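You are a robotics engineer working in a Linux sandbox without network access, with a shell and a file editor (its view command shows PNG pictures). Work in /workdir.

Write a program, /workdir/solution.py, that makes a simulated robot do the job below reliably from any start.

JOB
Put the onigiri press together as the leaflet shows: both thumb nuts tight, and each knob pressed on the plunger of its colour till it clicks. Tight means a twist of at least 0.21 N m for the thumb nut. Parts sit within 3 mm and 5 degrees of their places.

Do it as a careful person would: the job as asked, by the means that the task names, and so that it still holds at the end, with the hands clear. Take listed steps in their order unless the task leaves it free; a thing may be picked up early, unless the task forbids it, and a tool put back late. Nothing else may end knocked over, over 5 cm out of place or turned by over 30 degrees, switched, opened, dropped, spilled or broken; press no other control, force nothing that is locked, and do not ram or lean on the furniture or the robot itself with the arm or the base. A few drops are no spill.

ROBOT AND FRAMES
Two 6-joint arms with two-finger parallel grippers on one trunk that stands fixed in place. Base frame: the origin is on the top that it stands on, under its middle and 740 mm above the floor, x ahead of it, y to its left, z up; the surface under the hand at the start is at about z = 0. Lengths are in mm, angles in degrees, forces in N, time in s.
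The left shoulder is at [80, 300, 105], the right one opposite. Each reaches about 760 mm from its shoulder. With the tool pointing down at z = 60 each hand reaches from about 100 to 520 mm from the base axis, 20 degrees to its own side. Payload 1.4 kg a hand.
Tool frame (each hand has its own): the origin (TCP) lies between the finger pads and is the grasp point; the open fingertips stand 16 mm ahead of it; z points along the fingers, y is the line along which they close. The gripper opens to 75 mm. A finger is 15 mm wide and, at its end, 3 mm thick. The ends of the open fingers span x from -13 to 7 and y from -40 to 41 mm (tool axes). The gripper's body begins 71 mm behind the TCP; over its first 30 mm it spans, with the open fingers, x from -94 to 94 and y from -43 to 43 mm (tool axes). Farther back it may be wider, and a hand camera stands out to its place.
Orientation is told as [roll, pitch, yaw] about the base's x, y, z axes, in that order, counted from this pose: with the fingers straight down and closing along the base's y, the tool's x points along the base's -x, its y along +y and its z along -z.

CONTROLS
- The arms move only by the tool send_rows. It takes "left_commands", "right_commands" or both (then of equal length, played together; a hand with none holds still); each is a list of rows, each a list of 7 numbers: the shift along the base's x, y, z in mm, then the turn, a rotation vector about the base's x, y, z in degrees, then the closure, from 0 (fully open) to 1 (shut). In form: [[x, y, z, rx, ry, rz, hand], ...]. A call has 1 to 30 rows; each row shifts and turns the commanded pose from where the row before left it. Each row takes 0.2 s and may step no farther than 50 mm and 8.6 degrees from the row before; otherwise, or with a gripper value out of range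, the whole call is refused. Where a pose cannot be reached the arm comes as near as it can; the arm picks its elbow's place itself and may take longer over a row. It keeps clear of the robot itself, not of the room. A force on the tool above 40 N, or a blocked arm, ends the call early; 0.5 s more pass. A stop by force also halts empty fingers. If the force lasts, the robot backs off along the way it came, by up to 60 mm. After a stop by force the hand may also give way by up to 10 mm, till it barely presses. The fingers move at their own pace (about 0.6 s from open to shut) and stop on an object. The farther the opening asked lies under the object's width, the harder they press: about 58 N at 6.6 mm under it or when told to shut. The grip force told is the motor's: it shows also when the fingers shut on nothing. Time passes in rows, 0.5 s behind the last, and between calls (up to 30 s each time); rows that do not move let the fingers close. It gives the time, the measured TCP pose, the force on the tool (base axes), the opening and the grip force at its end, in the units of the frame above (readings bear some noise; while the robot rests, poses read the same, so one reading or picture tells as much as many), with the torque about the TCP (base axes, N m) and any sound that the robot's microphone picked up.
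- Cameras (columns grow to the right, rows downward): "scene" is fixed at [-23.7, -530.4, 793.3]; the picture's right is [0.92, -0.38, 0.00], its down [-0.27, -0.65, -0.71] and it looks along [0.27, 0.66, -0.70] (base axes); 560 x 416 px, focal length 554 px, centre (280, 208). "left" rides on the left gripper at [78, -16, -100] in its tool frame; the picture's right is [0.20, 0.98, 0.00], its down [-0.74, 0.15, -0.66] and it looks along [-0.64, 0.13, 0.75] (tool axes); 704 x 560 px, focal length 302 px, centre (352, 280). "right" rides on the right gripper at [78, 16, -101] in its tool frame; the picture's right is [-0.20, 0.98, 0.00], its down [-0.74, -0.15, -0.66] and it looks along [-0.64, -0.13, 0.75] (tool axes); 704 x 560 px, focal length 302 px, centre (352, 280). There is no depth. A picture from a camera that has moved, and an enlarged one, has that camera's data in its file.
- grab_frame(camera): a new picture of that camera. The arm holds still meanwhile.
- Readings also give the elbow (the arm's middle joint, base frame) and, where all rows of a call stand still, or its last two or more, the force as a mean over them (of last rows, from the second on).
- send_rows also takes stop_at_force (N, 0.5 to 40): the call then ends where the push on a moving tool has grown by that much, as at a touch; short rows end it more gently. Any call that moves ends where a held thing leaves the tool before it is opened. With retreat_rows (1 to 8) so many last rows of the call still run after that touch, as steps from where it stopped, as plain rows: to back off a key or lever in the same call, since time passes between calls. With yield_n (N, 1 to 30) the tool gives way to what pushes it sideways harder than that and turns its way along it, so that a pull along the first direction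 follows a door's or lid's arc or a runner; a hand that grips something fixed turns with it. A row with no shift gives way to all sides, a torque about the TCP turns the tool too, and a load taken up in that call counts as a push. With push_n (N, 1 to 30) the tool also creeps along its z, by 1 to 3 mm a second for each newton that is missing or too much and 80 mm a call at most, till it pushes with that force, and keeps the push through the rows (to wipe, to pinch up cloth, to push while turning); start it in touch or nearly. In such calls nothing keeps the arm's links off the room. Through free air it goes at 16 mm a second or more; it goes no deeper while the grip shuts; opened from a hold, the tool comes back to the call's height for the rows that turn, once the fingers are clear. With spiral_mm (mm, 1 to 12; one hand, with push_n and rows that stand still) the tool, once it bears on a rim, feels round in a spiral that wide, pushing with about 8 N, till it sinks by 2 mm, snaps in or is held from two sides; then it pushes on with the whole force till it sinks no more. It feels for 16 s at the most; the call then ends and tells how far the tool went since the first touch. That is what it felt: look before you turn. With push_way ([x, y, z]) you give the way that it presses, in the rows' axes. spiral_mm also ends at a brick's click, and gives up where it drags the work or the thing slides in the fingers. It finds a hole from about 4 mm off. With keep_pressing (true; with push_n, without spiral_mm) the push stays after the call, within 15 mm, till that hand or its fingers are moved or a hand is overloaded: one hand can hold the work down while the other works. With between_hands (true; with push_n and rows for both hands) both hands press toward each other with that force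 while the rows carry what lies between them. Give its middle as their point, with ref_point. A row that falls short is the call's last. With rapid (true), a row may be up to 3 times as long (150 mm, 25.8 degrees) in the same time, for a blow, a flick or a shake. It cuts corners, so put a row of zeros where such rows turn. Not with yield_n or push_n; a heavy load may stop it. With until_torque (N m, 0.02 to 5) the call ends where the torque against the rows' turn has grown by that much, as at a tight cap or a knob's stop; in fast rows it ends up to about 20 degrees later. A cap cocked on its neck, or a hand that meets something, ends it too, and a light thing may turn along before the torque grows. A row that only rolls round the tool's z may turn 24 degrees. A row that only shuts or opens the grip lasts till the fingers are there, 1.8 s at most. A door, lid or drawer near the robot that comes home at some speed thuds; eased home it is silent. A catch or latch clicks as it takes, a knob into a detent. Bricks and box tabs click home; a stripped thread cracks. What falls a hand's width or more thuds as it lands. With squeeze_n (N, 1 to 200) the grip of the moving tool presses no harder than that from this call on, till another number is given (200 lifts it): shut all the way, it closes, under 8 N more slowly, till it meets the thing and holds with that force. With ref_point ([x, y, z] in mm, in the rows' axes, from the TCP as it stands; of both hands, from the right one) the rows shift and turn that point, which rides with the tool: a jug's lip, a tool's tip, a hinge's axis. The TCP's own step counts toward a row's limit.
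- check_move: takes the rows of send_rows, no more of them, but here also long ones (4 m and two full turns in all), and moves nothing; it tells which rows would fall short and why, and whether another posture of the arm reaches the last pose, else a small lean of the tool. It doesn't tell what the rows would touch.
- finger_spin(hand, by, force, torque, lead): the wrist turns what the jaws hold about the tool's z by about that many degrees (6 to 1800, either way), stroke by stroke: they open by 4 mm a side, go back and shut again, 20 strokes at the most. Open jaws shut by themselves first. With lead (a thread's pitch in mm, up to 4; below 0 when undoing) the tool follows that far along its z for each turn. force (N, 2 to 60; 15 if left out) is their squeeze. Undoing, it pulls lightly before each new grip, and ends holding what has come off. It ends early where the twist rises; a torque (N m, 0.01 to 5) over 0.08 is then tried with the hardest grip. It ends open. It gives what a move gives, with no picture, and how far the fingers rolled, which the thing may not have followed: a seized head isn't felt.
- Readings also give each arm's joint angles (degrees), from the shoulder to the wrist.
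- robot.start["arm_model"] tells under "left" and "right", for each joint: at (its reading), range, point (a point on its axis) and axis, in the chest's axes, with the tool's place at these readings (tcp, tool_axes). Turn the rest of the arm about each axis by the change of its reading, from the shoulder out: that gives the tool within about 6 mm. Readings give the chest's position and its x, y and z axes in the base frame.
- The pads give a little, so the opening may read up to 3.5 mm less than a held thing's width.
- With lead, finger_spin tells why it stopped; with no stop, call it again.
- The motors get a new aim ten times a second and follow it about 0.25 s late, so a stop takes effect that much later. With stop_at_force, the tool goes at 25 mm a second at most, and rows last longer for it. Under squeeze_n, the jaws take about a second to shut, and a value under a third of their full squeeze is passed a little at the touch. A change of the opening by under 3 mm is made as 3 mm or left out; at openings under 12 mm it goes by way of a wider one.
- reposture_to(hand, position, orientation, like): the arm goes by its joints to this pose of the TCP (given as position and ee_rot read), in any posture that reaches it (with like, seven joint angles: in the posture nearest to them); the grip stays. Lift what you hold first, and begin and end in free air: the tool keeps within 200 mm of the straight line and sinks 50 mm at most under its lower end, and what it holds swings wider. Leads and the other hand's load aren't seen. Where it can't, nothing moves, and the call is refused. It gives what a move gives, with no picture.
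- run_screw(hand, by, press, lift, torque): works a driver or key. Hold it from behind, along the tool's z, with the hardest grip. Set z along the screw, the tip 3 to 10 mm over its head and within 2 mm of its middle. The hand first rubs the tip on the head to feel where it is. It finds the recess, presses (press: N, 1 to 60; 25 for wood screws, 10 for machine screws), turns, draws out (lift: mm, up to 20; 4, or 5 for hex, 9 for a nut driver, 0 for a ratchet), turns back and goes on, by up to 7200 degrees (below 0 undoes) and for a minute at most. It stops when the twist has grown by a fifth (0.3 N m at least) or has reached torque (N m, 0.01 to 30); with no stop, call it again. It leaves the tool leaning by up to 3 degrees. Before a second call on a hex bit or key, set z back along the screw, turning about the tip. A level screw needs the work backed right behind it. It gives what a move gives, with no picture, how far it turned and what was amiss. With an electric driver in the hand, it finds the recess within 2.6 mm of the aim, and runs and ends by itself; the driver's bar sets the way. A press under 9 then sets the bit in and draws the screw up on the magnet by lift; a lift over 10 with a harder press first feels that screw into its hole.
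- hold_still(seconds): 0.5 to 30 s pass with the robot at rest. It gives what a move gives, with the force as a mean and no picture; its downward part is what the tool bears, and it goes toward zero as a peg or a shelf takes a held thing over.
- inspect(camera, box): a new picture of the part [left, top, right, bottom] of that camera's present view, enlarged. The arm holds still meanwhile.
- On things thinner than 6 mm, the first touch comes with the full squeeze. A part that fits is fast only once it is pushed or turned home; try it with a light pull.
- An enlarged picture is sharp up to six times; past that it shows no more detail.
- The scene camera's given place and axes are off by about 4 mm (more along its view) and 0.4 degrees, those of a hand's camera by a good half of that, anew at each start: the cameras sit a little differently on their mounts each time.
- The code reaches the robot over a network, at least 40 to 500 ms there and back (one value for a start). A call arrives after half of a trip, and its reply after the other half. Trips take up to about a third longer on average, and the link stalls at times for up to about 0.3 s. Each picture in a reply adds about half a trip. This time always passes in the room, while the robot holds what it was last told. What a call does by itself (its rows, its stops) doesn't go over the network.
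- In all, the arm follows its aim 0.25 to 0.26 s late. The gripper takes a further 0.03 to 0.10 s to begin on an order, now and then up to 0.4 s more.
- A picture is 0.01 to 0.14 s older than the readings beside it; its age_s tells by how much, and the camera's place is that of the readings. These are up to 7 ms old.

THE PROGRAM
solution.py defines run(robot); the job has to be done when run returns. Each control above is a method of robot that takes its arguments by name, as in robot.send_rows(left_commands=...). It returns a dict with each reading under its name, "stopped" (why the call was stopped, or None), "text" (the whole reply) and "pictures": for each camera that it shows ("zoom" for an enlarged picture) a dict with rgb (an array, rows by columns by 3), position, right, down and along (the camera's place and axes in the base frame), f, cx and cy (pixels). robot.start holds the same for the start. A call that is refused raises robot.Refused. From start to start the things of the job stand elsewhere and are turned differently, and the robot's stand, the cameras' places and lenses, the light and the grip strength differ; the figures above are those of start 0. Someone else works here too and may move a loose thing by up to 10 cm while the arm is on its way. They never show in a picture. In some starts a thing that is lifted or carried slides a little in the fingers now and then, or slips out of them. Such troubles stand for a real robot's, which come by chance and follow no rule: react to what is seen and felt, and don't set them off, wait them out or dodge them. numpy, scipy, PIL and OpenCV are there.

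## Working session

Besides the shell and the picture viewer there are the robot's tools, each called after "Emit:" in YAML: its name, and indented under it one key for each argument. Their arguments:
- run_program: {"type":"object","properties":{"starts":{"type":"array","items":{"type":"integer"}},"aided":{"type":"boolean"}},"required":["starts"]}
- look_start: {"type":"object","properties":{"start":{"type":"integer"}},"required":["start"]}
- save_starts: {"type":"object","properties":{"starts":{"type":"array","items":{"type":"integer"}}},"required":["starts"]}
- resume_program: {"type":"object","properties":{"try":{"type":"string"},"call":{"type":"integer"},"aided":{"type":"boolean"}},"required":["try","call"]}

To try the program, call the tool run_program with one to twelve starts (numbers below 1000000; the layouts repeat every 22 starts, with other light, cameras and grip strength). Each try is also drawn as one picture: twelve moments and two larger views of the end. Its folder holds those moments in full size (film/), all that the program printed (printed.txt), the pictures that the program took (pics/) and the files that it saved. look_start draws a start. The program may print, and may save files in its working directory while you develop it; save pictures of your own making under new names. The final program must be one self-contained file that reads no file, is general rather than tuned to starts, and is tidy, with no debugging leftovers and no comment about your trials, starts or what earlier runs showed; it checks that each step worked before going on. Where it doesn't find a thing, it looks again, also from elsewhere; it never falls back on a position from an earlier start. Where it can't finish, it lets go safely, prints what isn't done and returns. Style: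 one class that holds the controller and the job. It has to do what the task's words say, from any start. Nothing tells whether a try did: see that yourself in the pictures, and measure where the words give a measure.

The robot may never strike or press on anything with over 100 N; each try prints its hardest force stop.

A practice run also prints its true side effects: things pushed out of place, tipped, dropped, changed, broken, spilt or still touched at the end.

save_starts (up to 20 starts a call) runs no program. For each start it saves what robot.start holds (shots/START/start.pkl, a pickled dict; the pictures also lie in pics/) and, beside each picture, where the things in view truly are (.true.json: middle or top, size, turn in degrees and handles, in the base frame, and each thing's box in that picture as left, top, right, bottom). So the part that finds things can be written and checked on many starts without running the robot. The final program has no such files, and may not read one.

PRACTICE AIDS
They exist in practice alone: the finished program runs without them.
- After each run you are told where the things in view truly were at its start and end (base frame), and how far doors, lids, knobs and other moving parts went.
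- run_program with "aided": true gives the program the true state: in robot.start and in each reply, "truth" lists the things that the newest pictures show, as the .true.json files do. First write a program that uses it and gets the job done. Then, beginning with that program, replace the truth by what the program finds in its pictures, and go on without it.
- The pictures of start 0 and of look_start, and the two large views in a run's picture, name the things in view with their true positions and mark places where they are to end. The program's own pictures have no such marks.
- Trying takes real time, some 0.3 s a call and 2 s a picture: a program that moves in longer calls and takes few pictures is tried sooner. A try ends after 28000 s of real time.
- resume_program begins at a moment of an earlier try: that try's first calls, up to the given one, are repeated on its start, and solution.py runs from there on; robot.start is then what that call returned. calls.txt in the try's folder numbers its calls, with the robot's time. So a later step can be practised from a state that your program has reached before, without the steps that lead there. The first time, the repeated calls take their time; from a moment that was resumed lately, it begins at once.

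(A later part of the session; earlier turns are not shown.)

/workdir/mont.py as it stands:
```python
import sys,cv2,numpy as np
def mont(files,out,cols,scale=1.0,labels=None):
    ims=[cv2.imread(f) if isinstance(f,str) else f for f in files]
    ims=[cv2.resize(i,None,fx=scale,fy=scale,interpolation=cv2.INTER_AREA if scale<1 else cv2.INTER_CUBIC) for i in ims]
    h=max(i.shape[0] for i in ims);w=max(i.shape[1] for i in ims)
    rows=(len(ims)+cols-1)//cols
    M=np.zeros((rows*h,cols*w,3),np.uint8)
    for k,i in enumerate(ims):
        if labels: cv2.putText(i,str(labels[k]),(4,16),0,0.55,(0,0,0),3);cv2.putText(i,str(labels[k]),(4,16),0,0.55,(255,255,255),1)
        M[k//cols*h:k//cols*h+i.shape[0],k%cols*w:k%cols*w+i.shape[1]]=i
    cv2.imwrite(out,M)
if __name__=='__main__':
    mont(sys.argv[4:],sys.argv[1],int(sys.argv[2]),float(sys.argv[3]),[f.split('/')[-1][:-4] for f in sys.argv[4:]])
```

```bash
cd /workdir; cat s/b_models.py s/d_arm.py
```

```text
# ---------------------------------------------------------------- shapes of the parts

COLOURS = {'heart': 'pink', 'triangle': 'yellow', 'round': 'green'}
PITCH, POST, PIN = 63.0, 116.0, 31.5
SLAB_TOP, SHOULDER, THREAD_TOP = 20.0, 90.8, 114.0
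PLATE_TOP, STUD_TOP, RING_TOP, STEM_TOP = 10.7, 17.0, 36.0, 90.0
BAR_TOP, NUT_TOP, KNOB_TOP = 11.0, 18.0, 29.7
NUT_LEAD_IN, KNOB_BORE = 4.2, 14.0
TIGHT = 0.5  # N m as the motors read it, the joints' friction included

# The kinds of parts in the leaflet's order, and how far each slides down into its place.
ENTRIES = {'plate': 10, 'ring': 6.5, 'plunger': 29.6, 'bar': 37, 'nut': NUT_LEAD_IN, 'knob': KNOB_BORE}


def arc(centre, radius, first, last, count):
    return centre + polar(radius, np.linspace(first, last, count))


def circle(radius, count=24):
    return polar(radius, np.arange(count) * 360 / count)


def rectangle(x, y):
    return np.array([[x, -y], [x, y], [-x, y], [-x, -y]], float)


def lobes(shape):
    """The circles (x, y, radius) at the corners of a plunger's foot."""
    if shape == 'round':
        return [(0, 0, 21.0)]
    if shape == 'triangle':
        return [(*polar(16.04, angle), 8.54) for angle in (-30, 90, 210)]
    return [(0, -15.74, 4.8), (10.3, 7.93, 12.13), (-10.3, 7.93, 12.13)]


def outline(shape, margin):
    """The outline of a plunger's foot, widened by the margin."""
    corners = [((x, y), radius + margin) for x, y, radius in lobes(shape)]
    if shape == 'round':
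        return circle(corners[0][1], 32)
    if shape == 'triangle':
        return np.vstack([arc(*corner, first, first + 120, 8)
                          for corner, first in zip(corners, (-90, 30, 150))])
    tip, lobe = corners[:2]
    notch = np.degrees(np.arccos(-min(lobe[0][0] / lobe[1], 0.999)))
    half = np.vstack([arc(*tip, -90, -40, 4), arc(*lobe, -40, notch, 12)])
    return np.vstack([half, (half * [-1, 1])[-2:0:-1]])


def solid(sections, paint, x=0, tube=False):
    """The mesh through (outline, height) sections; an edge is two ends and two face normals."""
    ring = np.array([np.c_[points + [x, 0], np.full(len(points), z)] for points, z in sections])
    if tube:
        ring = np.concatenate([ring, ring[:1]])
    else:
        ring = np.concatenate([0 * ring[:1] + ring[0].mean(0), ring, 0 * ring[:1] + ring[-1].mean(0)])
    onward = np.roll(ring, -1, 1)
    normal = unit(np.cross(onward[1:] - ring[:-1], ring[1:] - onward[:-1]))
    faces = np.concatenate([np.stack([ring[:-1], onward[:-1], onward[1:]], 2),
                            np.stack([ring[:-1], onward[1:], ring[1:]], 2)]).reshape(-1, 3, 3)
    level = np.stack([ring[:-1], onward[:-1], np.roll(normal, 1, 0), normal], 2)
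    upright = np.stack([ring[:-1], ring[1:], np.roll(normal, 1, 1), normal], 2)
    edges = np.concatenate([level, upright] if tube else [level[1:], upright[1:-1]])
    return Record(faces=faces, paint=np.full(len(faces), paint), edges=edges.reshape(-1, 4, 3))


def lathe(profile, paint, x=0, count=24):
    return solid([(circle(radius, count), z) for radius, z in profile], paint, x)


def prism(points, bottom, top, paint):
    return solid([(points, bottom), (points, top)], paint)


def hole(radius, x, z):
    """The rim of a hole in an upper face or, at height 0, in the underside."""
    rim = np.c_[circle(radius) + [x, 0], np.full(24, z)]
    onward = np.roll(rim, -1, 0)
    edges = np.stack([rim, onward, 0 * rim + (UP if z else -UP), unit([x, 0, z] - (rim + onward) / 2)], 1)
    return Record(faces=np.zeros((0, 3, 3)), paint=np.full(0, ''), edges=edges)


def joined(*meshes):
    return Record(**{key: np.concatenate([vars(mesh)[key] for mesh in meshes])
                     for key in ('faces', 'paint', 'edges')})


def block(x, y, bottom, top, radius=0, half=(0, 0)):
    """An upright box with round corners, for distances: middle, half sizes and corner radius."""
    return [x, y, (bottom + top) / 2, *half, (top - bottom) / 2, radius]


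def shape_blocks(shape, margin, bottom, top, x=0):
    circles = lobes(shape) + ([] if shape == 'round' else [(0, 0, 16.5)])
    return [block(x + a, b, bottom, top, radius + margin) for a, b, radius in circles]


def base_model():
    meshes = [solid([(rectangle(134, 43), 3.4), (rectangle(134, 43), SLAB_TOP - 1.6),
                     (rectangle(132.4, 41.4), SLAB_TOP)], 'red')]
    blocks = [block(0, 0, 0, SLAB_TOP, half=(134, 43))]
    for side in (-1, 1):
        meshes += [lathe([(9, SLAB_TOP), (9, SHOULDER), (4, SHOULDER), (4, THREAD_TOP - 1.5),
                          (2.8, THREAD_TOP)], '', side * POST),
                   lathe([(3.4, SLAB_TOP), (3.4, SLAB_TOP + 5), (1.7, SLAB_TOP + 9)], '',
                         side * PIN, 12)]
        blocks += [block(side * POST, 0, 0, SHOULDER, 9), block(side * POST, 0, 0, THREAD_TOP, 4),
                   block(side * PIN, 0, 0, SLAB_TOP + 10, 4)]
    return joined(*meshes), blocks


def plate_model():
    meshes = [prism(rectangle(98, 28), 0, PLATE_TOP, 'grey')]
    meshes += [hole(4.55, x, z) for x in (-PIN, PIN) for z in (0, PLATE_TOP)]
    blocks = [block(0, 0, 0, PLATE_TOP, half=(98, 28))]
    for shape, x in zip(COLOURS, (-PITCH, 0, PITCH)):
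        steps = (0.1, PLATE_TOP), (0.1, 14.1), (-1.7, STUD_TOP)
        meshes.append(solid([(outline(shape, margin), z) for margin, z in steps], COLOURS[shape], x))
        blocks += shape_blocks(shape, 0, 0, STUD_TOP, x)
    return joined(*meshes), blocks


def ring_model(shape):
    steps = (4, 0), (4, RING_TOP), (2.7, RING_TOP), (1.2, RING_TOP - 6.8), (1.2, 0)
    mesh = solid([(outline(shape, margin), z) for margin, z in steps], COLOURS[shape], tube=True)
    return mesh, shape_blocks(shape, 4, 0, RING_TOP)


def plunger_model(shape):
    mesh = joined(prism(outline(shape, 0), 0, 6.1, COLOURS[shape]),
                  lathe([(6.05, 6.1), (6.05, 82.4), (2.7, STEM_TOP)], COLOURS[shape]))
    return mesh, shape_blocks(shape, 0, 0, 6.1) + [block(0, 0, 0, STEM_TOP, 6)]


def bar_model():
    mesh = joined(prism(rectangle(132, 16), 0, BAR_TOP, 'wood'),
                  *[hole(7.2, x, BAR_TOP) for x in (-PITCH, 0, PITCH)],
                  *[hole(4.6, x, BAR_TOP) for x in (-POST, POST)])
    return mesh, [block(0, 0, 0, BAR_TOP, half=(132, 16))]


def nut_model():
    mesh = joined(lathe([(9, 0), (9, 6)], 'grey', count=16),
                  prism(circle(15.5, 8), 6, NUT_TOP, 'grey'), hole(4.25, 0, NUT_TOP))
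    return mesh, [block(0, 0, 0, 6, 9), block(0, 0, 6, NUT_TOP, 15.5)]


def knob_model(shape):
    profile = (12, 0.5), (12, 13.8), (15.7, 18.3), (15.7, 25.4), (12, KNOB_TOP)
    mesh = lathe(profile, COLOURS[shape], count=32)
    return mesh, [block(0, 0, 0, 18, 12), block(0, 0, 18, KNOB_TOP, 15.5)]


def make_parts():
    """Every part by name. It looks the same after a turn by its period; 0 means any turn."""
    periods = {'heart': 360, 'triangle': 120, 'round': 0}
    table = [('base', 'base', None, 180, base_model()), ('mould plate', 'plate', None, 360, plate_model()),
             ('guide bar', 'bar', None, 180, bar_model())]
    for shape in COLOURS:
        table += [(shape + ' ring', 'ring', shape, periods[shape], ring_model(shape)),
                  (shape + ' plunger', 'plunger', shape, periods[shape], plunger_model(shape)),
                  (COLOURS[shape] + ' knob', 'knob', shape, 0, knob_model(shape))]
    table += [(which + ' thumb nut', 'nut', None, 45, nut_model()) for which in ('first', 'second')]
    parts = {}
    for name, kind, shape, period, (mesh, blocks) in table:
        corners = np.unique(mesh.faces.reshape(-1, 3).round(2), axis=0)
        parts[name] = Record(name=name, kind=kind, shape=shape, period=period, mesh=mesh,
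                             blocks=np.array(blocks, float), corners=corners,
                             middle=UP * corners[:, 2].max() / 2, parent=None, pose=None, sure=False,
                             score=0, fast=False, fallen=False, seen=0, absence=0, doubts=0, came_from=None)
    return parts


def finger_sections(opening, side, margin=0):
    """One finger as (outline, z) sections in the tool's axes."""
    sections = []
    for z, back, thick in ((-50, -56, 24), (-6, -21, 8), (16 + margin, -5.5, 3)):
        middle = [(back + 6) / 2, side * (opening + thick) / 2]
        sections.append((rectangle((6 - back) / 2 + margin, thick / 2 + margin) + middle, z))
    return sections


def gripper_faces(opening):
    """Triangles that cover the gripper as its camera sees it, in the tool's axes."""
    body = prism(rectangle(52, max(opening / 2 + 28, 48)) - [42, 0], -95, -48, '')
    return joined(body, *[solid(finger_sections(opening, side, 1.5), '') for side in (-1, 1)]).faces


# ---------------------------------------------------------------- the left arm

ARM_FOOT = np.array([60.0, 300.0, 0.0])
SHOULDER_AT = np.array([20.0, 105.0])
UPPER_ARM, FOREARM, FOREARM_BEND, WRIST = 264.0, 252.2, 13.76, 74.0
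TCP_FROM_WRIST = np.array([44.0, 0.0, 166.3])
ARM_JOINTS = [0, 1, 3, 4, 5, 6]
PARKED = np.array([0.0, -15.0, 75.0, 80.0, 90.0, 0.0])
STIFFNESS = np.array([80.0, 80.0, 80.0, 8.0, 8.0, 6.0])  # N m per radian

# What the readings miss: joint offsets, the sag of three joints, a twist of the arm's foot, and a
# twist of the tool that holds only near the present posture.
OFFSETS, SAG, FOOT, LOCAL = slice(0, 6), slice(6, 9), slice(9, 15), slice(15, 21)
ERROR_MEAN = np.r_[np.zeros(6), 0.06, 0.0, 0.35, 0, 0, -1, 0, -0.9, 0, np.zeros(6)]
ERROR_SPREAD = np.r_[0.4, 0.8, 1.2, 2.3, 1.4, 2.6, 0.06, 0.15, 0.25, 5, 2.5, 2.5, 0.2, 0.3, 0.1,
                     [0.5] * 3, [0.2] * 3]


def link_ends(joints):
    """The elbow, the forearm's end and the wrist as (reach, height), for joint angles (..., 6)."""
    upper = joints[..., 1]
    slopes = np.radians([upper, upper + joints[..., 2] - FOREARM_BEND, joints[..., 1:4].sum(-1)])
    links = [size * np.stack([np.sin(slope), np.cos(slope)], -1)
             for size, slope in zip((UPPER_ARM, FOREARM, WRIST), slopes)]
    return SHOULDER_AT + np.cumsum(links, 0)


def tool_poses(joints):
    """The tool's poses for joint angles (n, 6)."""
    swing = Rotation.from_euler('z', -joints[:, :1], degrees=True)
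    angles = np.c_[joints[:, 1:4].sum(1) - 180, joints[:, 4] - 90, joints[:, 5]]
    poses = np.tile(np.eye(4), (len(joints), 1, 1))
    poses[:, :3, :3] = (swing * Rotation.from_euler('YXZ', angles, degrees=True)).as_matrix() @ DOWN
    reach, height = link_ends(joints)[2].T
    poses[:, :3, 3] = (ARM_FOOT + swing.apply(np.c_[reach, 0 * reach, height])
                       + poses[:, :3, :3] @ TCP_FROM_WRIST)
    return poses


def joint_angles(poses):
    """The joint angles for tool poses (n, 4, 4), elbow up, and straight if the arm is too short."""
    wrist = poses[:, :3, 3] - poses[:, :3, :3] @ TCP_FROM_WRIST - ARM_FOOT
    swing = -np.arctan2(wrist[:, 1], wrist[:, 0])
    hand = Rotation.from_euler('z', swing[:, None]).as_matrix() @ poses[:, :3, :3] @ DOWN
    pitch = np.pi + np.arctan2(hand[:, 0, 2], hand[:, 2, 2])
    tilt = np.pi / 2 - np.arcsin(np.clip(hand[:, 1, 2], -1, 1))
    roll = np.arctan2(hand[:, 1, 0], hand[:, 1, 1])
    reach = length(wrist[:, :2]) - SHOULDER_AT[0] - WRIST * np.sin(pitch)
    height = wrist[:, 2] - SHOULDER_AT[1] - WRIST * np.cos(pitch)
    cosine = (reach ** 2 + height ** 2 - UPPER_ARM ** 2 - FOREARM ** 2) / (2 * UPPER_ARM * FOREARM)
    bend = np.arccos(np.clip(cosine, -1, 1))
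    upper = np.arctan2(reach, height) - np.arctan2(FOREARM * np.sin(bend), UPPER_ARM + FOREARM * cosine)
    elbow = bend + np.radians(FOREARM_BEND)
    return np.degrees(np.c_[swing, upper, elbow, pitch - upper - elbow, tilt, roll])


def wrist_balls(poses):
    """For tool poses (n, 4, 4), the centres of balls round the wrist's motors, and their radii."""
    wrist = poses[:, :3, 3] - poses[:, :3, :3] @ TCP_FROM_WRIST
    across = unit(np.cross(UP, wrist - ARM_FOOT))
    outward = unit(np.cross(poses[:, :3, 2], across))
    back = np.cross(outward, across)
    steps = np.stack([48 * outward, 75 * outward, 40 * (outward + back), WRIST * back], 1)
    return wrist[:, None] + steps, np.array([35, 36, 36, 45])


def joint_errors(joints, errors):
    """How far the true joint angles lie from the readings: offsets, and sag under the arm's weight."""
    elbow, forearm, wrist = link_ends(joints)[..., 0]
    tool = tool_poses(joints)
    hand = length(place(inverse(frame(ARM_FOOT)), (tool @ [-40, 0, -100, 1])[:, :3])[:, :2])
    weights = np.array([13, 10, 7, 9])[:, None] / 1000
    levers = np.array([(SHOULDER_AT[0] + elbow) / 2, (elbow + forearm) / 2, wrist, hand])
    torques = [(weights * (levers - pivot))[first:].sum(0)
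               for first, pivot in enumerate((SHOULDER_AT[0], elbow, forearm))]
    deviation = np.tile(errors[OFFSETS], (len(joints), 1))
    deviation[:, 1:4] += np.transpose(torques) * errors[SAG]
    return deviation


def foot_error(errors):
    return frame(ARM_FOOT) @ twisted(errors[FOOT]) @ frame(-ARM_FOOT)


def true_poses(joints, errors):
    """Where the tool truly is when the motors read these joint angles."""
    return foot_error(errors) @ tool_poses(joints + joint_errors(joints, errors)) @ twisted(errors[LOCAL])


def motor_angles(poses, errors):
    """The readings of the joints at which the tool truly has these poses."""
    true = joint_angles(inverse(foot_error(errors)) @ np.asarray(poses) @ inverse(twisted(errors[LOCAL])))
    return true - joint_errors(true, errors)


def yielding(joints, point, force):
    """How far the soft joints give way when a point of the tool presses down with this force."""
    heights = (tool_poses(joints + np.r_[np.zeros((1, 6)), 0.1 * np.eye(6)]) @ np.r_[point, 1])[:, 2]
    levers = (heights[1:] - heights[0]) / np.radians(0.1) / 1000
    return np.degrees(force * levers / STIFFNESS)
```

```bash
cd /workdir; cat s/g_motion.py; cat p.sh; ls runs/047_start305/film | head -20
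```

```text
    # ------------------------------------------------------------ planning

    def held(self):
        return next((part for part in self.parts.values() if part.parent is self.tool), None)

    def margins(self, joints):
        """How far each posture lies inside the joints' limits; below 0 it is out of reach."""
        return np.minimum(joints - self.limits[:, 0], self.limits[:, 1] - joints).min(-1)

    def balls(self, opening=None):
        """The outline of the gripper with what it holds, in the tool's axes."""
        balls, part = gripper_balls(self.reply['left_opening'] if opening is None else opening), self.held()
        if part:
            load = part_balls(part)
            balls = np.r_[balls, np.c_[place(part.pose, load[:, :3]), load[:, 3]]]
        return balls

    def distances(self, points, ignore=()):
        """How far each point (..., 3) lies from the things in the room, the table aside."""
        slant = np.radians(LEAFLET_LEAN)
        distances = (self.leaflet - points[..., 0]) * np.cos(slant) + points[..., 2] * np.sin(slant)
        near = (points[..., 0] < 190) | (points[..., 1] < -130)
        x, y, z = self.reply['right_position']
        robot = np.r_[ROBOT_BLOCKS, [block(x, y, z - 20, 450, 50, (80, 10))]]
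        distances[near] = np.minimum(distances[near], block_distances(points[near], robot))
        for part in self.parts.values():
            if part.pose is None or part.parent is self.tool or any(part is other for other in ignore):
                continue
            local = place(inverse(self.where(part)), points)
            near = (abs(local - part.middle) < abs(part.corners - part.middle).max(0) + 70).all(-1)
            distances[near] = np.minimum(distances[near], block_distances(local[near], part.blocks))
        return distances

    def clearances(self, poses, balls, ignore=()):
        """For each tool pose, how far the balls and the wrist stay from the things in the room."""
        wrist, radii = wrist_balls(np.asarray(poses))
        points = np.concatenate([spread_out(poses, balls[:, :3]), wrist], 1)
        return (self.distances(points, ignore) - np.r_[balls[:, 3], radii]).min(1)

    def raised(self, pose, height, balls, spare=18):
        """A posture above the pose with all balls over that height, leaning outward if it must."""
        outward = unit((pose[:3, 3] - ARM_FOOT) * [1, 1, 0])
        changes = sorted(product(range(-24, 64, 4), (0, -30, 30, 60, 100, -70, -120)), key=lambda pair: np.abs(pair).sum())
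        options = np.array([frame(pose[:3, 3] + slide * outward, frame(turn=tilt * np.cross(outward, UP))[:3, :3] @ pose[:3, :3])
                            for tilt, slide in changes])
        options[:, 2, 3] += np.maximum(height - lowest(options, balls), 0)
        joints = motor_angles(options, self.errors)
        reachable = np.flatnonzero(self.margins(joints) > 1.5)
        for batch in np.array_split(reachable, [4, 20]):
            fine = (elbow_room(options[batch]) > spare - 10) & (self.clearances(options[batch], balls) > spare + 1)
            if fine.any():
                return joints[batch[fine.argmax()]]
        return None

    def leg(self, start, end):
        """Close postures from one to the other: straight up or down if one is over the other."""
        first, last = true_poses(np.array([start, end]), self.errors)
        if length((last - first)[:2, 3]) < 35 and abs(end[5] - start[5]) < 30:
            path = motor_angles([first] + straight(first, last, 6, 1.5), self.errors)
            if self.margins(path).min() > 0:
                return path
        return np.linspace(start, end, int(abs(end - start).max() / 1.5) + 2)

    def route(self, start, goal):
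        """Postures from one to the other that pass over all that stands on the table."""
        balls = self.balls()
        ends = true_poses(np.array([start, goal]), self.errors)
        end_room, end_height = self.clearances(ends, balls), lowest(ends, balls)
        for spare, height in product((24, 16, 9, 4), (0, 105, 135, 165, 200, 240)):
            corners = [start, *[self.raised(end, height, balls, spare) for end in ends if height], goal]
            if any(corner is None for corner in corners):
                continue
            path = np.concatenate([self.leg(a, b) for a, b in zip(corners, corners[1:])])
            poses = true_poses(path, self.errors)
            room, above = self.clearances(poses, balls), lowest(poses, balls)
            sideways = length((poses[:, None, :2, 3] - ends[:, :2, 3]))
            turned = abs(path[:, None, 5] - [start[5], goal[5]])
            away = np.maximum(sideways + turned / 2 - 15, 0)
            need_room = np.minimum(spare, (np.minimum(end_room - 3, 18) + (0.1 + spare / 100) * away).min(1))
            climb = min(spare / 12, 0.8) * np.maximum(away - 25, 0)
            need_height = np.minimum(98, (end_height - 3 + climb).min(1))
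            if (room > need_room).all() and (above > need_height).all() and self.allowed(path):
                return path
        return None

    def detour(self, start, goal):
        """The same by way of a high posture, well away from the robot's own body."""
        for swing, roll in product((start[0], goal[0]), (start[5], goal[5], 0)):
            between = np.r_[swing, PARKED[1:5], roll]
            first = self.route(start, between)
            second = None if first is None else self.route(between, goal)
            if second is not None:
                return np.concatenate([first, second])
        raise Trouble('no free way for the arm')

    def allowed(self, path, opening=None):
        """Whether the robot, which keeps well clear of itself, would go through these postures."""
        poses = tool_poses(path[np.unique(np.linspace(0, len(path) - 1, 24, dtype=int))])
        if elbow_room(poses).min() > 45:
            return True
        if opening and abs(opening - self.reply['left_opening']) > 3:
            self.open_to(opening)
        lead = tool_poses(np.linspace(self.tool.joints, path[0], 5)[1:-1])
        reply = self.robot.check_move(left_commands=rows_through([self.command, *lead, *poses], self.closure))
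        short = re.search(r'short: row ([\d, ]+)', reply['text'])
        return not short or max(map(int, re.findall(r'\d+', short[1]))) <= len(lead)

    # ------------------------------------------------------------ moving

    def take(self, reply):
        """Takes in the readings of a reply."""
        self.reply = reply
        self.halt = reply['stopped'] or ('out of reach' if 'out of reach' in reply['text'] else None)
        self.snapped |= any(word in str(reply.get('heard')) for word in ('snap', 'click'))
        self.follow(read_pose(reply))

    def send(self, readings, **options):
        """Commands these poses, one a row or more. Gives False if the robot stopped early."""
        readings = [pose for start, end in zip([self.command, *readings], readings)
                    for pose in straight(start, end, 48, 25 if options.get('rapid') else 8.5)]
        rows = rows_through([self.command, *readings], self.closure)
        for first in range(0, len(rows), 30):
            self.take(self.robot.send_rows(left_commands=rows[first:first + 30], **options))
            if self.halt:
                self.command = self.tool.reading
                return False
            self.command = readings[min(first + 29, len(rows) - 1)]
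        return True

    def move(self, readings, **options):
        """The same for a move through free air, which nothing should stop."""
        if not self.send(readings, **options):
            raise Trouble('the arm was stopped: %s' % self.halt)

    def rows_along(self, path, shift=32, turn=7.5):
        """Poses a row apart along a dense path of postures, with a gentle start and end."""
        poses = np.concatenate([[self.command], tool_poses(path)[1:]])
        steps = [gap(a, b) for a, b in zip(poses, poses[1:])]
        progress = np.r_[0, np.cumsum([max(length(step[:3]) / shift, length(step[3:]) / turn, 1e-6) for step in steps])]
        count = int(progress[-1] + 2)
        paces = np.r_[0.5, np.ones(count - 2), 0.5]
        rows = []
        for mark in np.cumsum(paces) / paces.sum() * progress[-1]:
            i = min(np.searchsorted(progress, mark), len(steps)) - 1
            rows.append(poses[i] @ twisted(steps[i] * (mark - progress[i]) / (progress[i + 1] - progress[i])))
        return rows

    def travel(self, goal):
        """Goes to a posture through free air."""
        if self.margins(goal) < 0:
            raise Trouble('a pose is out of reach')
        for _ in range(3):
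            path = self.route(self.tool.joints, goal)
            if self.send(self.rows_along(self.detour(self.tool.joints, goal) if path is None else path)):
                return self.come_to_rest()
            if self.reply['stopped']:
                break
        raise Trouble('the arm was stopped: %s' % self.halt)

    def come_to_rest(self):
        """Waits for an arm that trails far behind, and allows for the lag that it keeps."""
        for _ in range(3):
            lag = gap(self.tool.reading, self.command)
            self.said('lag', lag)
            if length(lag[:3]) < 12 and length(lag[3:]) < 4:
                self.command = self.command @ twisted(-0.25 * lag)
                return
            self.move([self.command] * 2)
        self.command = self.tool.reading
        raise Trouble('the arm is held back')

    def readings_for(self, poses):
        joints = motor_angles(poses, self.errors)
        if self.margins(joints).min() < -0.5:
            raise Trouble('a pose is out of reach')
        return tool_poses(joints)

    def glide(self, goal, shift=12, **options):
        """Moves the tool straight to a true pose. Gives False if it was stopped."""
        return self.send(straight(self.command, self.readings_for([goal])[0], shift), **options)

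    def settle(self, goal, tolerance=0.5):
        """Brings the tool onto a true pose close by, against the friction of its joints."""
        for _ in range(5):
            reading = self.readings_for([goal])[0]
            miss = gap(self.tool.reading, reading)
            if length(miss[:3]) < tolerance and length(miss[3:]) < 1.5 * tolerance:
                return
            if not self.send(straight(self.command, self.command @ twisted(0.8 * miss))):
                return

    def open_to(self, opening):
        self.closure = closure_for(opening)
        self.send([self.command] * 2)

    # ------------------------------------------------------------ looking

    def look(self, *parts, points=()):
        """Takes a picture, enlarged to these parts or points if any are given, and learns from it."""
        box, points = None, np.vstack([np.reshape(points, (-1, 3)), *map(self.outline_of, parts)])
        if len(points):
            points = place(inverse(self.where(self.camera)), points)
            spots = np.clip(pixels(self.lens, points[points[:, 2] > 20]), 0, self.frame_size)
            low, high = (spots.min(0), spots.max(0)) if len(spots) else (0, self.frame_size)
            size = np.clip(((high - low + 50) / self.frame_size).max(), 0.3, 1) * self.frame_size
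            corner = np.clip((low + high - size) / 2, 0, self.frame_size - size)
            if size[0] < 0.85 * self.frame_size[0]:
                box = [int(value) for value in (*corner, *(corner + size))]
        reply = self.robot.inspect(camera='left', box=box) if box else self.robot.grab_frame(camera='left')
        self.view, self.pictures = make_view(reply['pictures']['zoom' if box else 'left']), self.pictures + 1
        self.follow(self.view.read @ inverse(self.mount))
        fits = self.track(self.view)
        self.detect(self.view)
        return fits

    def outline_of(self, part):
        return place(self.where(part), part.corners)

    def face(self, part):
        """Goes to a new posture from which the camera has a close view of the part."""
        self.view_points(self.outline_of(part)[::len(part.corners) // 8], close=True)

    def in_view(self, joints, points):
        """For each posture and point, how well the camera would see it, from 0 to 1."""
        cameras = true_poses(joints, self.errors) @ self.camera.pose
        rays = points - cameras[:, None, :3, 3]
        seen = rays @ cameras[:, :3, :3]
        covered = silhouette(self.lens, place(inverse(self.camera.pose), gripper_faces(self.reply['left_opening'])))
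        if self.held():
            covered |= silhouette(self.lens, place(self.where(self.held(), self.camera), self.held().mesh.faces))
        room = cv2.distanceTransform(np.pad(1 - covered[1:-1, 1:-1], 1), cv2.DIST_L2, 3)
        room[420:] = 0
        spots = np.int32(np.clip(pixels(self.lens, seen), 0, self.frame_size - 1))
        free = room[spots[..., 1], spots[..., 0]] * seen[..., 2] / self.lens.f
        steep = -unit(rays)[..., 2]
        behind = np.min([block_distances(points - share * rays, ROBOT_BLOCKS) for share in (0.15, 0.3, 0.5)], 0)
        return (np.clip((free - 10) / 45, 0, 1) * np.clip((steep - 0.35) / 0.4, 0, 1)
                * np.clip((620 - length(rays)) / 220, 0, 1) * (behind > 10)), length(rays)

    def view_points(self, points, weights=None, close=False):
        """Goes to a posture from which the camera sees many of the points, and not the last one again."""
        random = np.random.default_rng(len(self.visited))
        joints = random.uniform([-115, -50, 15, 30, 50, -110], [115, 60, 135, 86, 130, 110], (5000, 6))
        joints[:, 3] = np.minimum(random.uniform(150, 195, len(joints)) - joints[:, 1:3].sum(1), 85)
        joints = joints[(self.margins(joints) > 2) & (joints[:, 1:4].sum(1) > 145)]
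        balls = self.balls()
        poses = true_poses(joints, self.errors)
        joints = joints[(lowest(poses, balls) > 112) & (elbow_room(poses) > 5)]
        worth, distance = self.in_view(joints, points)
        worth = worth * (np.clip(1.3 - distance / 700, 0, 1) if close else 1)
        worth = np.average(worth, 1, weights)
        effort = abs((joints - self.tool.joints) * [1.5, 1, 1, 1, 1, 0.7]).max(1)
        worth = worth * (1 - effort / 500)
        eyes = (true_poses(joints, self.errors) @ self.camera.pose)[:, :3, 3]
        for earlier in self.visited[-3:]:
            worth *= 1 - (0.65 if close else 0.3) * np.clip(1 - length(eyes - earlier) / 130, 0, 1)
        for best in np.argsort(-worth)[:40]:
            room = self.clearances(true_poses(joints[[best]], self.errors), balls)[0]
            if room > 25 and self.route(self.tool.joints, joints[best]) is not None:
                self.visited.append(eyes[best])
                return self.travel(joints[best])
        raise Trouble('no place to look from')

    def survey(self, wanted):
        """Looks round until the wanted parts are found, first where they seem or were last seen to be."""
        grid = table_grid()
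        unseen, checked = np.ones(len(grid)), {}
        for _ in range(24):
            missing = [part for part in wanted if not part.sure]
            if not missing:
                return True
            hinted = [part for part in missing if part.pose is not None and checked.get(part.name, 0) < 2]
            if hinted:
                part = min(hinted, key=lambda part: length((self.where(part) - self.where(self.tool))[:2, 3]))
                checked[part.name] = checked.get(part.name, 0) + 1
                part.score *= 0.5
                self.face(part)
            else:
                likely = np.ones(len(grid))
                if self.base.pose is not None:
                    likely += 4 * (abs(grid[:, 1] - self.base.pose[1, 3] + 40) < 300) * (grid[:, 0] < self.leaflet)
                self.view_points(grid, unseen * likely)
            self.look()
            if hinted and not part.sure:
                self.look(part)
            unseen *= 1 - 0.9 * self.in_view(self.tool.joints[None], grid)[0][0] ** 2
            self.place_leaflet()
        return all(part.sure for part in wanted)

    def place_leaflet(self):
        """The leaflet stands behind all the parts."""
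        if self.bar.sure and not self.held():
            farthest = max(self.outline_of(part)[:, 0].max() for part in self.known())
            self.reached = max(self.reached, farthest)
            self.leaflet = self.reached + 14

#!/bin/bash
# ./p.sh RUN FROM TO [width] : log lines of these calls
awk -v a=$2 -v b=$3 '{n=substr($1,2)+0} n>=a && n<=b' /workdir/runs/$1/log.txt | grep -v -e "] lag" -e CHECKP | cut -c1-${4:-200}
00_0s.png
01_25s.png
02_41s.png
03_54s.png
04_74s.png
05_94s.png
06_120s.png
07_147s.png
08_173s.png
09_198s.png
10_239s.png
11_266s.png
```

```bash
cd /workdir; python3 mont.py v/a.png 2 1.3 runs/047_start305/film/10_239s.png runs/047_start305/film/11_266s.png; ls runs/047_start305/pics | tail -5; cat cal/f1.py
```

```text
154_zoom.png
159_zoom.json
159_zoom.png
163_left.json
163_left.png
from mock import *
class M2(Mock):
    def find(s,p):
        if not p.sure: p.sure=True; p.fallen=False
    def lose(s,p): pass
    def said(s,*w):
        super().said(*w)
        if w[0] in('flip','put_down'): s.log.append('%s%s'%(w[0],np.r_[w[1][[0,1,5]],w[2],w[3]].round().astype(int) if w[0]=='flip' else ''))
for k in map(int,sys.argv[1:]):
  for mode in range(3):
    t0=time.time();a=mock(k);a.__class__=M2;p=a.plate;rng=np.random.default_rng(k*7+mode)
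    flip=frame((0,0,17),(180,0,0))
    if mode==0: p.pose=p.pose@flip
    elif mode==1: p.pose=a.base.pose@flat(rng.uniform(-15,15),rng.uniform(-20,20),26,rng.uniform(-40,40))@flip
    else:
        while True:
            T=a.base.pose@flat(rng.uniform(-150,150),rng.uniform(-200,200),0,rng.uniform(0,360))@flip
            if a.distances(place(T,part_balls(p)[:,:3]),[p]).min()>2: p.pose=T;break
    n=0
    try:
        while not a.done(p) and n<5: a.step(p);n+=1
    except Trouble as t: a.log.append(str(t))
    print(k,mode,'%.0fs'%(time.time()-t0),'OK' if a.done(p) else 'FAIL',*a.log,flush=True)
```

View /workdir/v/a.png

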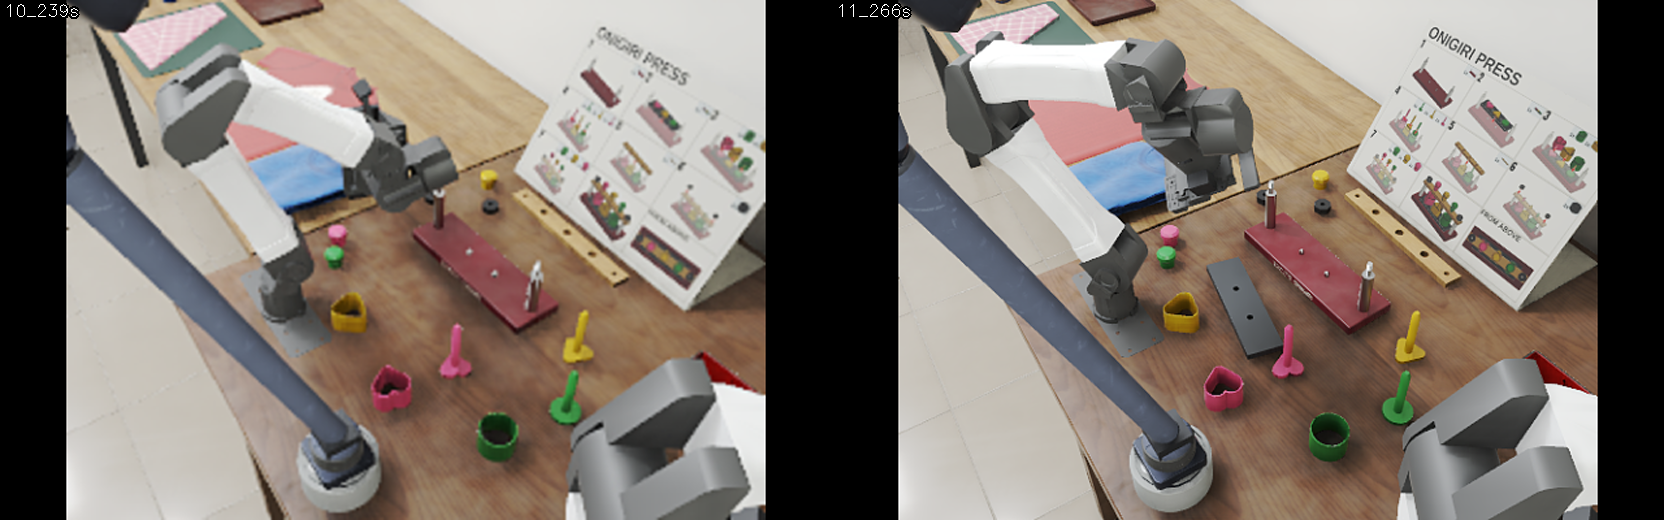

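```bash
cd /workdir; tail -12 runs/047_start305/calls.txt | cut -c1-260; cat s/z_dev.py; cat s/h_fallen.py
```

```text
143 250.0 s send_rows
144 251.2 s send_rows
145 252.2 s send_rows
146 256.4 s send_rows
147 257.6 s send_rows
148 258.8 s send_rows
149 260.5 s check_move
150 260.6 s check_move
151 263.0 s send_rows
152 264.0 s send_rows
153 264.9 s send_rows
154 265.9 s send_rows

# ---------------------------------------------------------------- DEV ONLY
import time, pickle, os, traceback
np.set_printoptions(precision=2, suppress=True, linewidth=200)
class Spy:
    def __init__(s, robot): s.r = robot; s.start = robot.start; s.Refused = robot.Refused; s.n = 0; s.t = 0; s.last = None
    def __getattr__(s, name):
        def call(**k):
            s.n += 1; r = getattr(s.r, name)(**k); s.t = r.get('time_s', s.t); s.last = r
            if r.get('truth'): s.truth = r['truth']
            if name not in ('grab_frame', 'inspect'):
                t = r['text']; extra = [l for l in t.splitlines() if not l.startswith(('left_', 'right_', 'time_s', 'chest', 'left joints', 'right joints'))]
                if (extra or r.get('stopped')) and name != 'check_move': LOG('   <', name, r.get('stopped'), ' | '.join(l for l in extra if not l.startswith('stopped'))[:300])
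            return r
        return call
T0 = time.time(); LOGF = open('log.txt', 'w'); SPY = []
def LOG(*a):
    print(f'[{SPY[0].n} t{SPY[0].t:.0f}]' if SPY else '', *a, file=LOGF, flush=True)
def six(T): return np.r_[T[:3, 3], rotation_vector(T[:3, :3])]
class Dev(PressAssembler):
    npic = 0
    def __init__(s, robot):
        SPY.append(Spy(robot)); s.notes = []; super().__init__(SPY[0])
    def note(s, view, part, fit, contrast=None):
        if fit is not None: s.notes.append((part, fit, contrast))
    def look(s, *a, **k):
        s.notes = []; t0 = time.process_time(); fits = super().look(*a, **k)
        if s.view is not None:
            im = s.view.rgb[..., ::-1].copy()
            for part, fit, contrast in s.notes:
                if contrast is None or fit.good:
                    for (u, v), e in zip(pixels(s.view, place(fit.pose, fit.points)), fit.errors):
                        cv2.circle(im, (int(u * 8 - 4), int(v * 8 - 4)), 7, ((255, 0, 0) if fit.fair else (0, 0, 255)) if abs(e) < 1.2 else (0, 0, 0), -1, cv2.LINE_AA, 3)
            cv2.imwrite(f'fit{SPY[0].n:04d}.jpg', im)
        LOG(f'  look x{(s.view.f if s.view else 0) / s.lens.f:.1f} {time.process_time() - t0:.1f}s', '; '.join(
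            f"{''.join(w[:3] for w in p.name.split())}{'' if c is None else '?'}{'' if f.good else '~' if f.fair else '!'} q{f.quality:.2f} v{f.share:.1f}" + (f' s{f.surprise:.0f}' if getattr(f, 'surprise', 0) > 6 else '') + (f' c{f.colour:.1f}' if f.colour < .6 else '')
            for p, f, c in s.notes if (c is None and f.share > .25) or f.good))
        return fits
    def state(s):
        for p in s.parts.values():
            if p.pose is not None: LOG('    ', p.name, 'sure' if p.sure else 'hint', six(s.where(p)))
        LOG('    errors', s.errors, 'cam', gap(s.mount, s.camera.pose))
    def mishap(s, t):
        LOG('MISHAP', repr(t), '|', ' < '.join(f'{f.name}:{f.lineno}' for f in traceback.extract_tb(t.__traceback__)[::-1]))
    def finished(s, part):
        if part and s.done(part): LOG('DONE', part.name, 'wall', round(time.time() - T0)); s.checkpoint(part.name.replace(' ', '_'))
    def dump(s, part, spot, views, close):
        pickle.dump(dict(part=part.name, spot=spot, close=[{**vars(v), 'cache': {}} for v in close], views=[{**vars(v), 'cache': {}, 'evidence': np.float16(v.evidence)} for v in views], truth=vars(SPY[0]).get('truth')), open('examine%d.pkl' % SPY[0].n, 'wb'))
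    def said(s, *w): LOG(*[round(float(x), 2) if isinstance(x, (float, np.floating)) else x for x in w])
    def checkpoint(s, name):
        LOG('CHECKPOINT', name, 'call', SPY[0].n)
        pickle.dump((SPY[0].n, {k: v for k, v in vars(s).items() if k not in ('robot', 'notes', 'view')}), open(name + '.pkl', 'wb'))
    @classmethod
    def restore(cls, robot, path):
        s = cls.__new__(cls); SPY.append(Spy(robot)); SPY[0].n, d = pickle.load(open('/workdir/runs/' + path + '.pkl', 'rb'))
        vars(s).update(d); s.robot = SPY[0]; s.notes = []
        for p in s.parts.values(): vars(p).setdefault('fast', False); vars(p).setdefault('absence', 0); vars(p).setdefault('doubts', 0)
        vars(s).setdefault('snapped', False); vars(s).setdefault('halt', None); vars(s).setdefault('work_area', np.float32([[100,0],[500,0],[500,400],[100,400]]))
        return s
    def find(self, part):
        """Makes sure where the part is: standing on the table or else lying anyhow."""
        if not part.sure and (part.fallen or not self.survey([part])) and not self.find_fallen(part):
            raise Trouble('the %s is not to be found' % part.name)

    def snapshot(self, part, points=()):
        """A view with its true pose and the triangles that may hide the part."""
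        self.look(points=points)
        view, gripper = self.view, place(inverse(self.camera.pose), gripper_faces(self.reply['left_opening']))
        view.pose, view.cover, view.cache = self.where(self.camera), gripper, {}
        self.weigh(view, part)
        return view

    def weigh(self, view, part):
        """Works out how much each pixel speaks for or against each of the part's paints."""
        faces = np.concatenate([place(self.where(other), other.mesh.faces) for other in self.known()])
        paints = np.concatenate([other.mesh.paint for other in self.known()])
        tops, faces = faces[..., 2].max(1), place(inverse(view.pose), faces)
        view.tops = np.max([height * silhouette(view, faces[tops > height]) for height in (1, 17, 32, 100)], 0)
        robot = np.concatenate([view.cover, place(inverse(view.pose), ROBOT_FEET)])
        cells, evidence = colour_bins(cv2.GaussianBlur(view.rgb, (0, 0), 0.8)), []
        counts = np.bincount(cells[silhouette(view, robot) == 0], minlength=np.prod(COLOUR_CELLS))
        usual = (0.6 if part is self.plate else 2) * colour_chances(counts) + 1e-4
        for paint in np.unique(part.mesh.paint):
            own = colour_chances(self.colours[paint])
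            votes = np.float32((own - usual) / (own + usual))[cells]
            alike = silhouette(view, np.concatenate([robot, faces[paints == paint]]))
            votes[cv2.dilate(alike, np.ones((7, 7))) > 0] = 0
            evidence.append(np.pad(cv2.GaussianBlur(votes, (0, 0), 1.5)[1:-1, 1:-1], 1))
        view.evidence, view.cover = np.array(evidence), np.concatenate([view.cover, faces])

    def likeliest_spot(self, part, views, grid, weights):
        """The point near the grid's points that shows the part's colours best in all the views, and how well."""
        near = list(product(range(-18, 19, 9), range(-18, 19, 9), range(-9, 100, 9)))
        spots, total = (grid[:, None] + near).reshape(-1, 3), 0
        for view in views:
            seen = place(inverse(view.pose), spots)
            votes = np.maximum(view.evidence.max(0), np.float32(view.tops > 0) - 1)
            blurred = cv2.GaussianBlur(votes, (0, 0), view.f / 60)
            column, row = np.int32(np.clip(pixels(view, seen), 0, np.array(blurred.shape[::-1]) - 1)).T
            total += blurred[row, column] * in_picture(view, seen)
        worth = total * np.repeat(weights, len(near)) - spots[:, 2] / 1000
        worth[spots[:, 0] > self.leaflet + 60] = -1
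        return spots[worth.argmax()], total[worth.argmax()]

    def find_fallen(self, part):
        """Looks round for the part's colours, first where it was lost, and examines where they show."""
        grid, views = table_grid(), []
        lost, reach = (self.base, 400) if part.pose is None else (part, 130)
        likely, unseen = 1 / (1 + (length(grid - self.where(lost)[:3, 3]) / reach) ** 2), np.ones(len(grid))
        part.fallen, part.pose, part.parent, part.score, tried = True, None, None, 0, []
        for _ in range(16):
            self.view_points(grid, unseen * likely ** 2)
            views.append(self.snapshot(part))
            unseen *= 1 - 0.7 * self.in_view(self.tool.joints[None], grid)[0][0] ** 2
            spot, support = self.likeliest_spot(part, views[-6:], grid, likely ** 0.25)
            if part.pose is not None and all(length((part.pose[:3, 3] - other)[:2]) > 30 for other in tried):
                spot, support = place(part.pose, part.middle), 1
            self.said('spot', part.name, spot, support)
            if support > 0.5:
                if self.examine(part, spot, views[-6:], max(0.65 - len(views) / 100, 0.55)):
                    return True
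                tried.append(spot)
                likely[length((grid - spot)[:, :2]) < 50] *= 0.01
            part.pose, part.score = None, 0
        return False

    def examine(self, part, spot, views, needed):
        """Works out from three sides how the part lies near the spot. Tells if it is there."""
        size, close = length(part.corners - part.middle).max(), []
        box = np.array(list(product((-1, 1), (-1, 1), (-0.3, 0.3))))
        for _ in range(3):
            self.view_points(spot + 0.6 * size * box, close=True)
            close.append(self.snapshot(part, spot + (1.2 * size + 25) * box))
            around = np.array([(*spot[:2] + step, 15) for step in product((-45, 0, 45), repeat=2)])
            spot, _ = self.likeliest_spot(part, views + close, around, np.ones(len(around)))
        self.dump(part, spot, views, close)  # DEV
        pose, quality = self.best_pose(part, spot, close)
        self.said('examined', part.name, six(pose), lean(pose), quality)
        if quality < needed:
            return False
        if part.kind == 'bar' and lean(pose) > 90:
            pose = pose @ frame(2 * part.middle, (180, 0, 0))
        part.fallen = lean(pose) > 6 or pose[2, 3] > 4
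        self.assume(part, None, pose if part.fallen else settled(pose), 3 * (np.ones(6) if part.fallen else ON_TABLE))
        part.sure = True
        self.look(part)
        self.face(part)
        self.look(part)
        if part.sure and self.near_place(part):
            self.attach(part, self.base, 0 * ON_TABLE)
        return part.sure

    def best_pose(self, part, spot, views):
        """The pose near the spot, either way up, that fits the views' colours and edges best."""
        guesses = likely_poses(views, part, spot, self.where(self.base)) + [part.pose] * (part.pose is not None)
        if part.kind in ('ring', 'nut', 'knob'):
            guesses += [pose @ frame(2 * part.middle, (0, 180, 0)) for pose in guesses]
        fits = [fit_views(views, part, pose) for pose in guesses]
        for _ in range(2):
            fits += [fit_views(views, part, pose, (3, 2, 1, 0.5, 0.2))
                     for pose, quality in sorted(fits, key=lambda fit: -fit[1])[:3] if quality < 0.82]
        middles = np.array([pose for pose, _ in fits]) @ frame(part.middle)
        colours = colour_scores(views, surface_points(part), middles)
        worth = [quality + colour / 3 + 0.02 * (lean(pose) < 6) for (pose, quality), colour in zip(fits, colours)]
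        pose, quality = fits[np.argmax(worth)]
        return pose, quality + min(colours[np.argmax(worth)] - 0.1, 0) / 3
```

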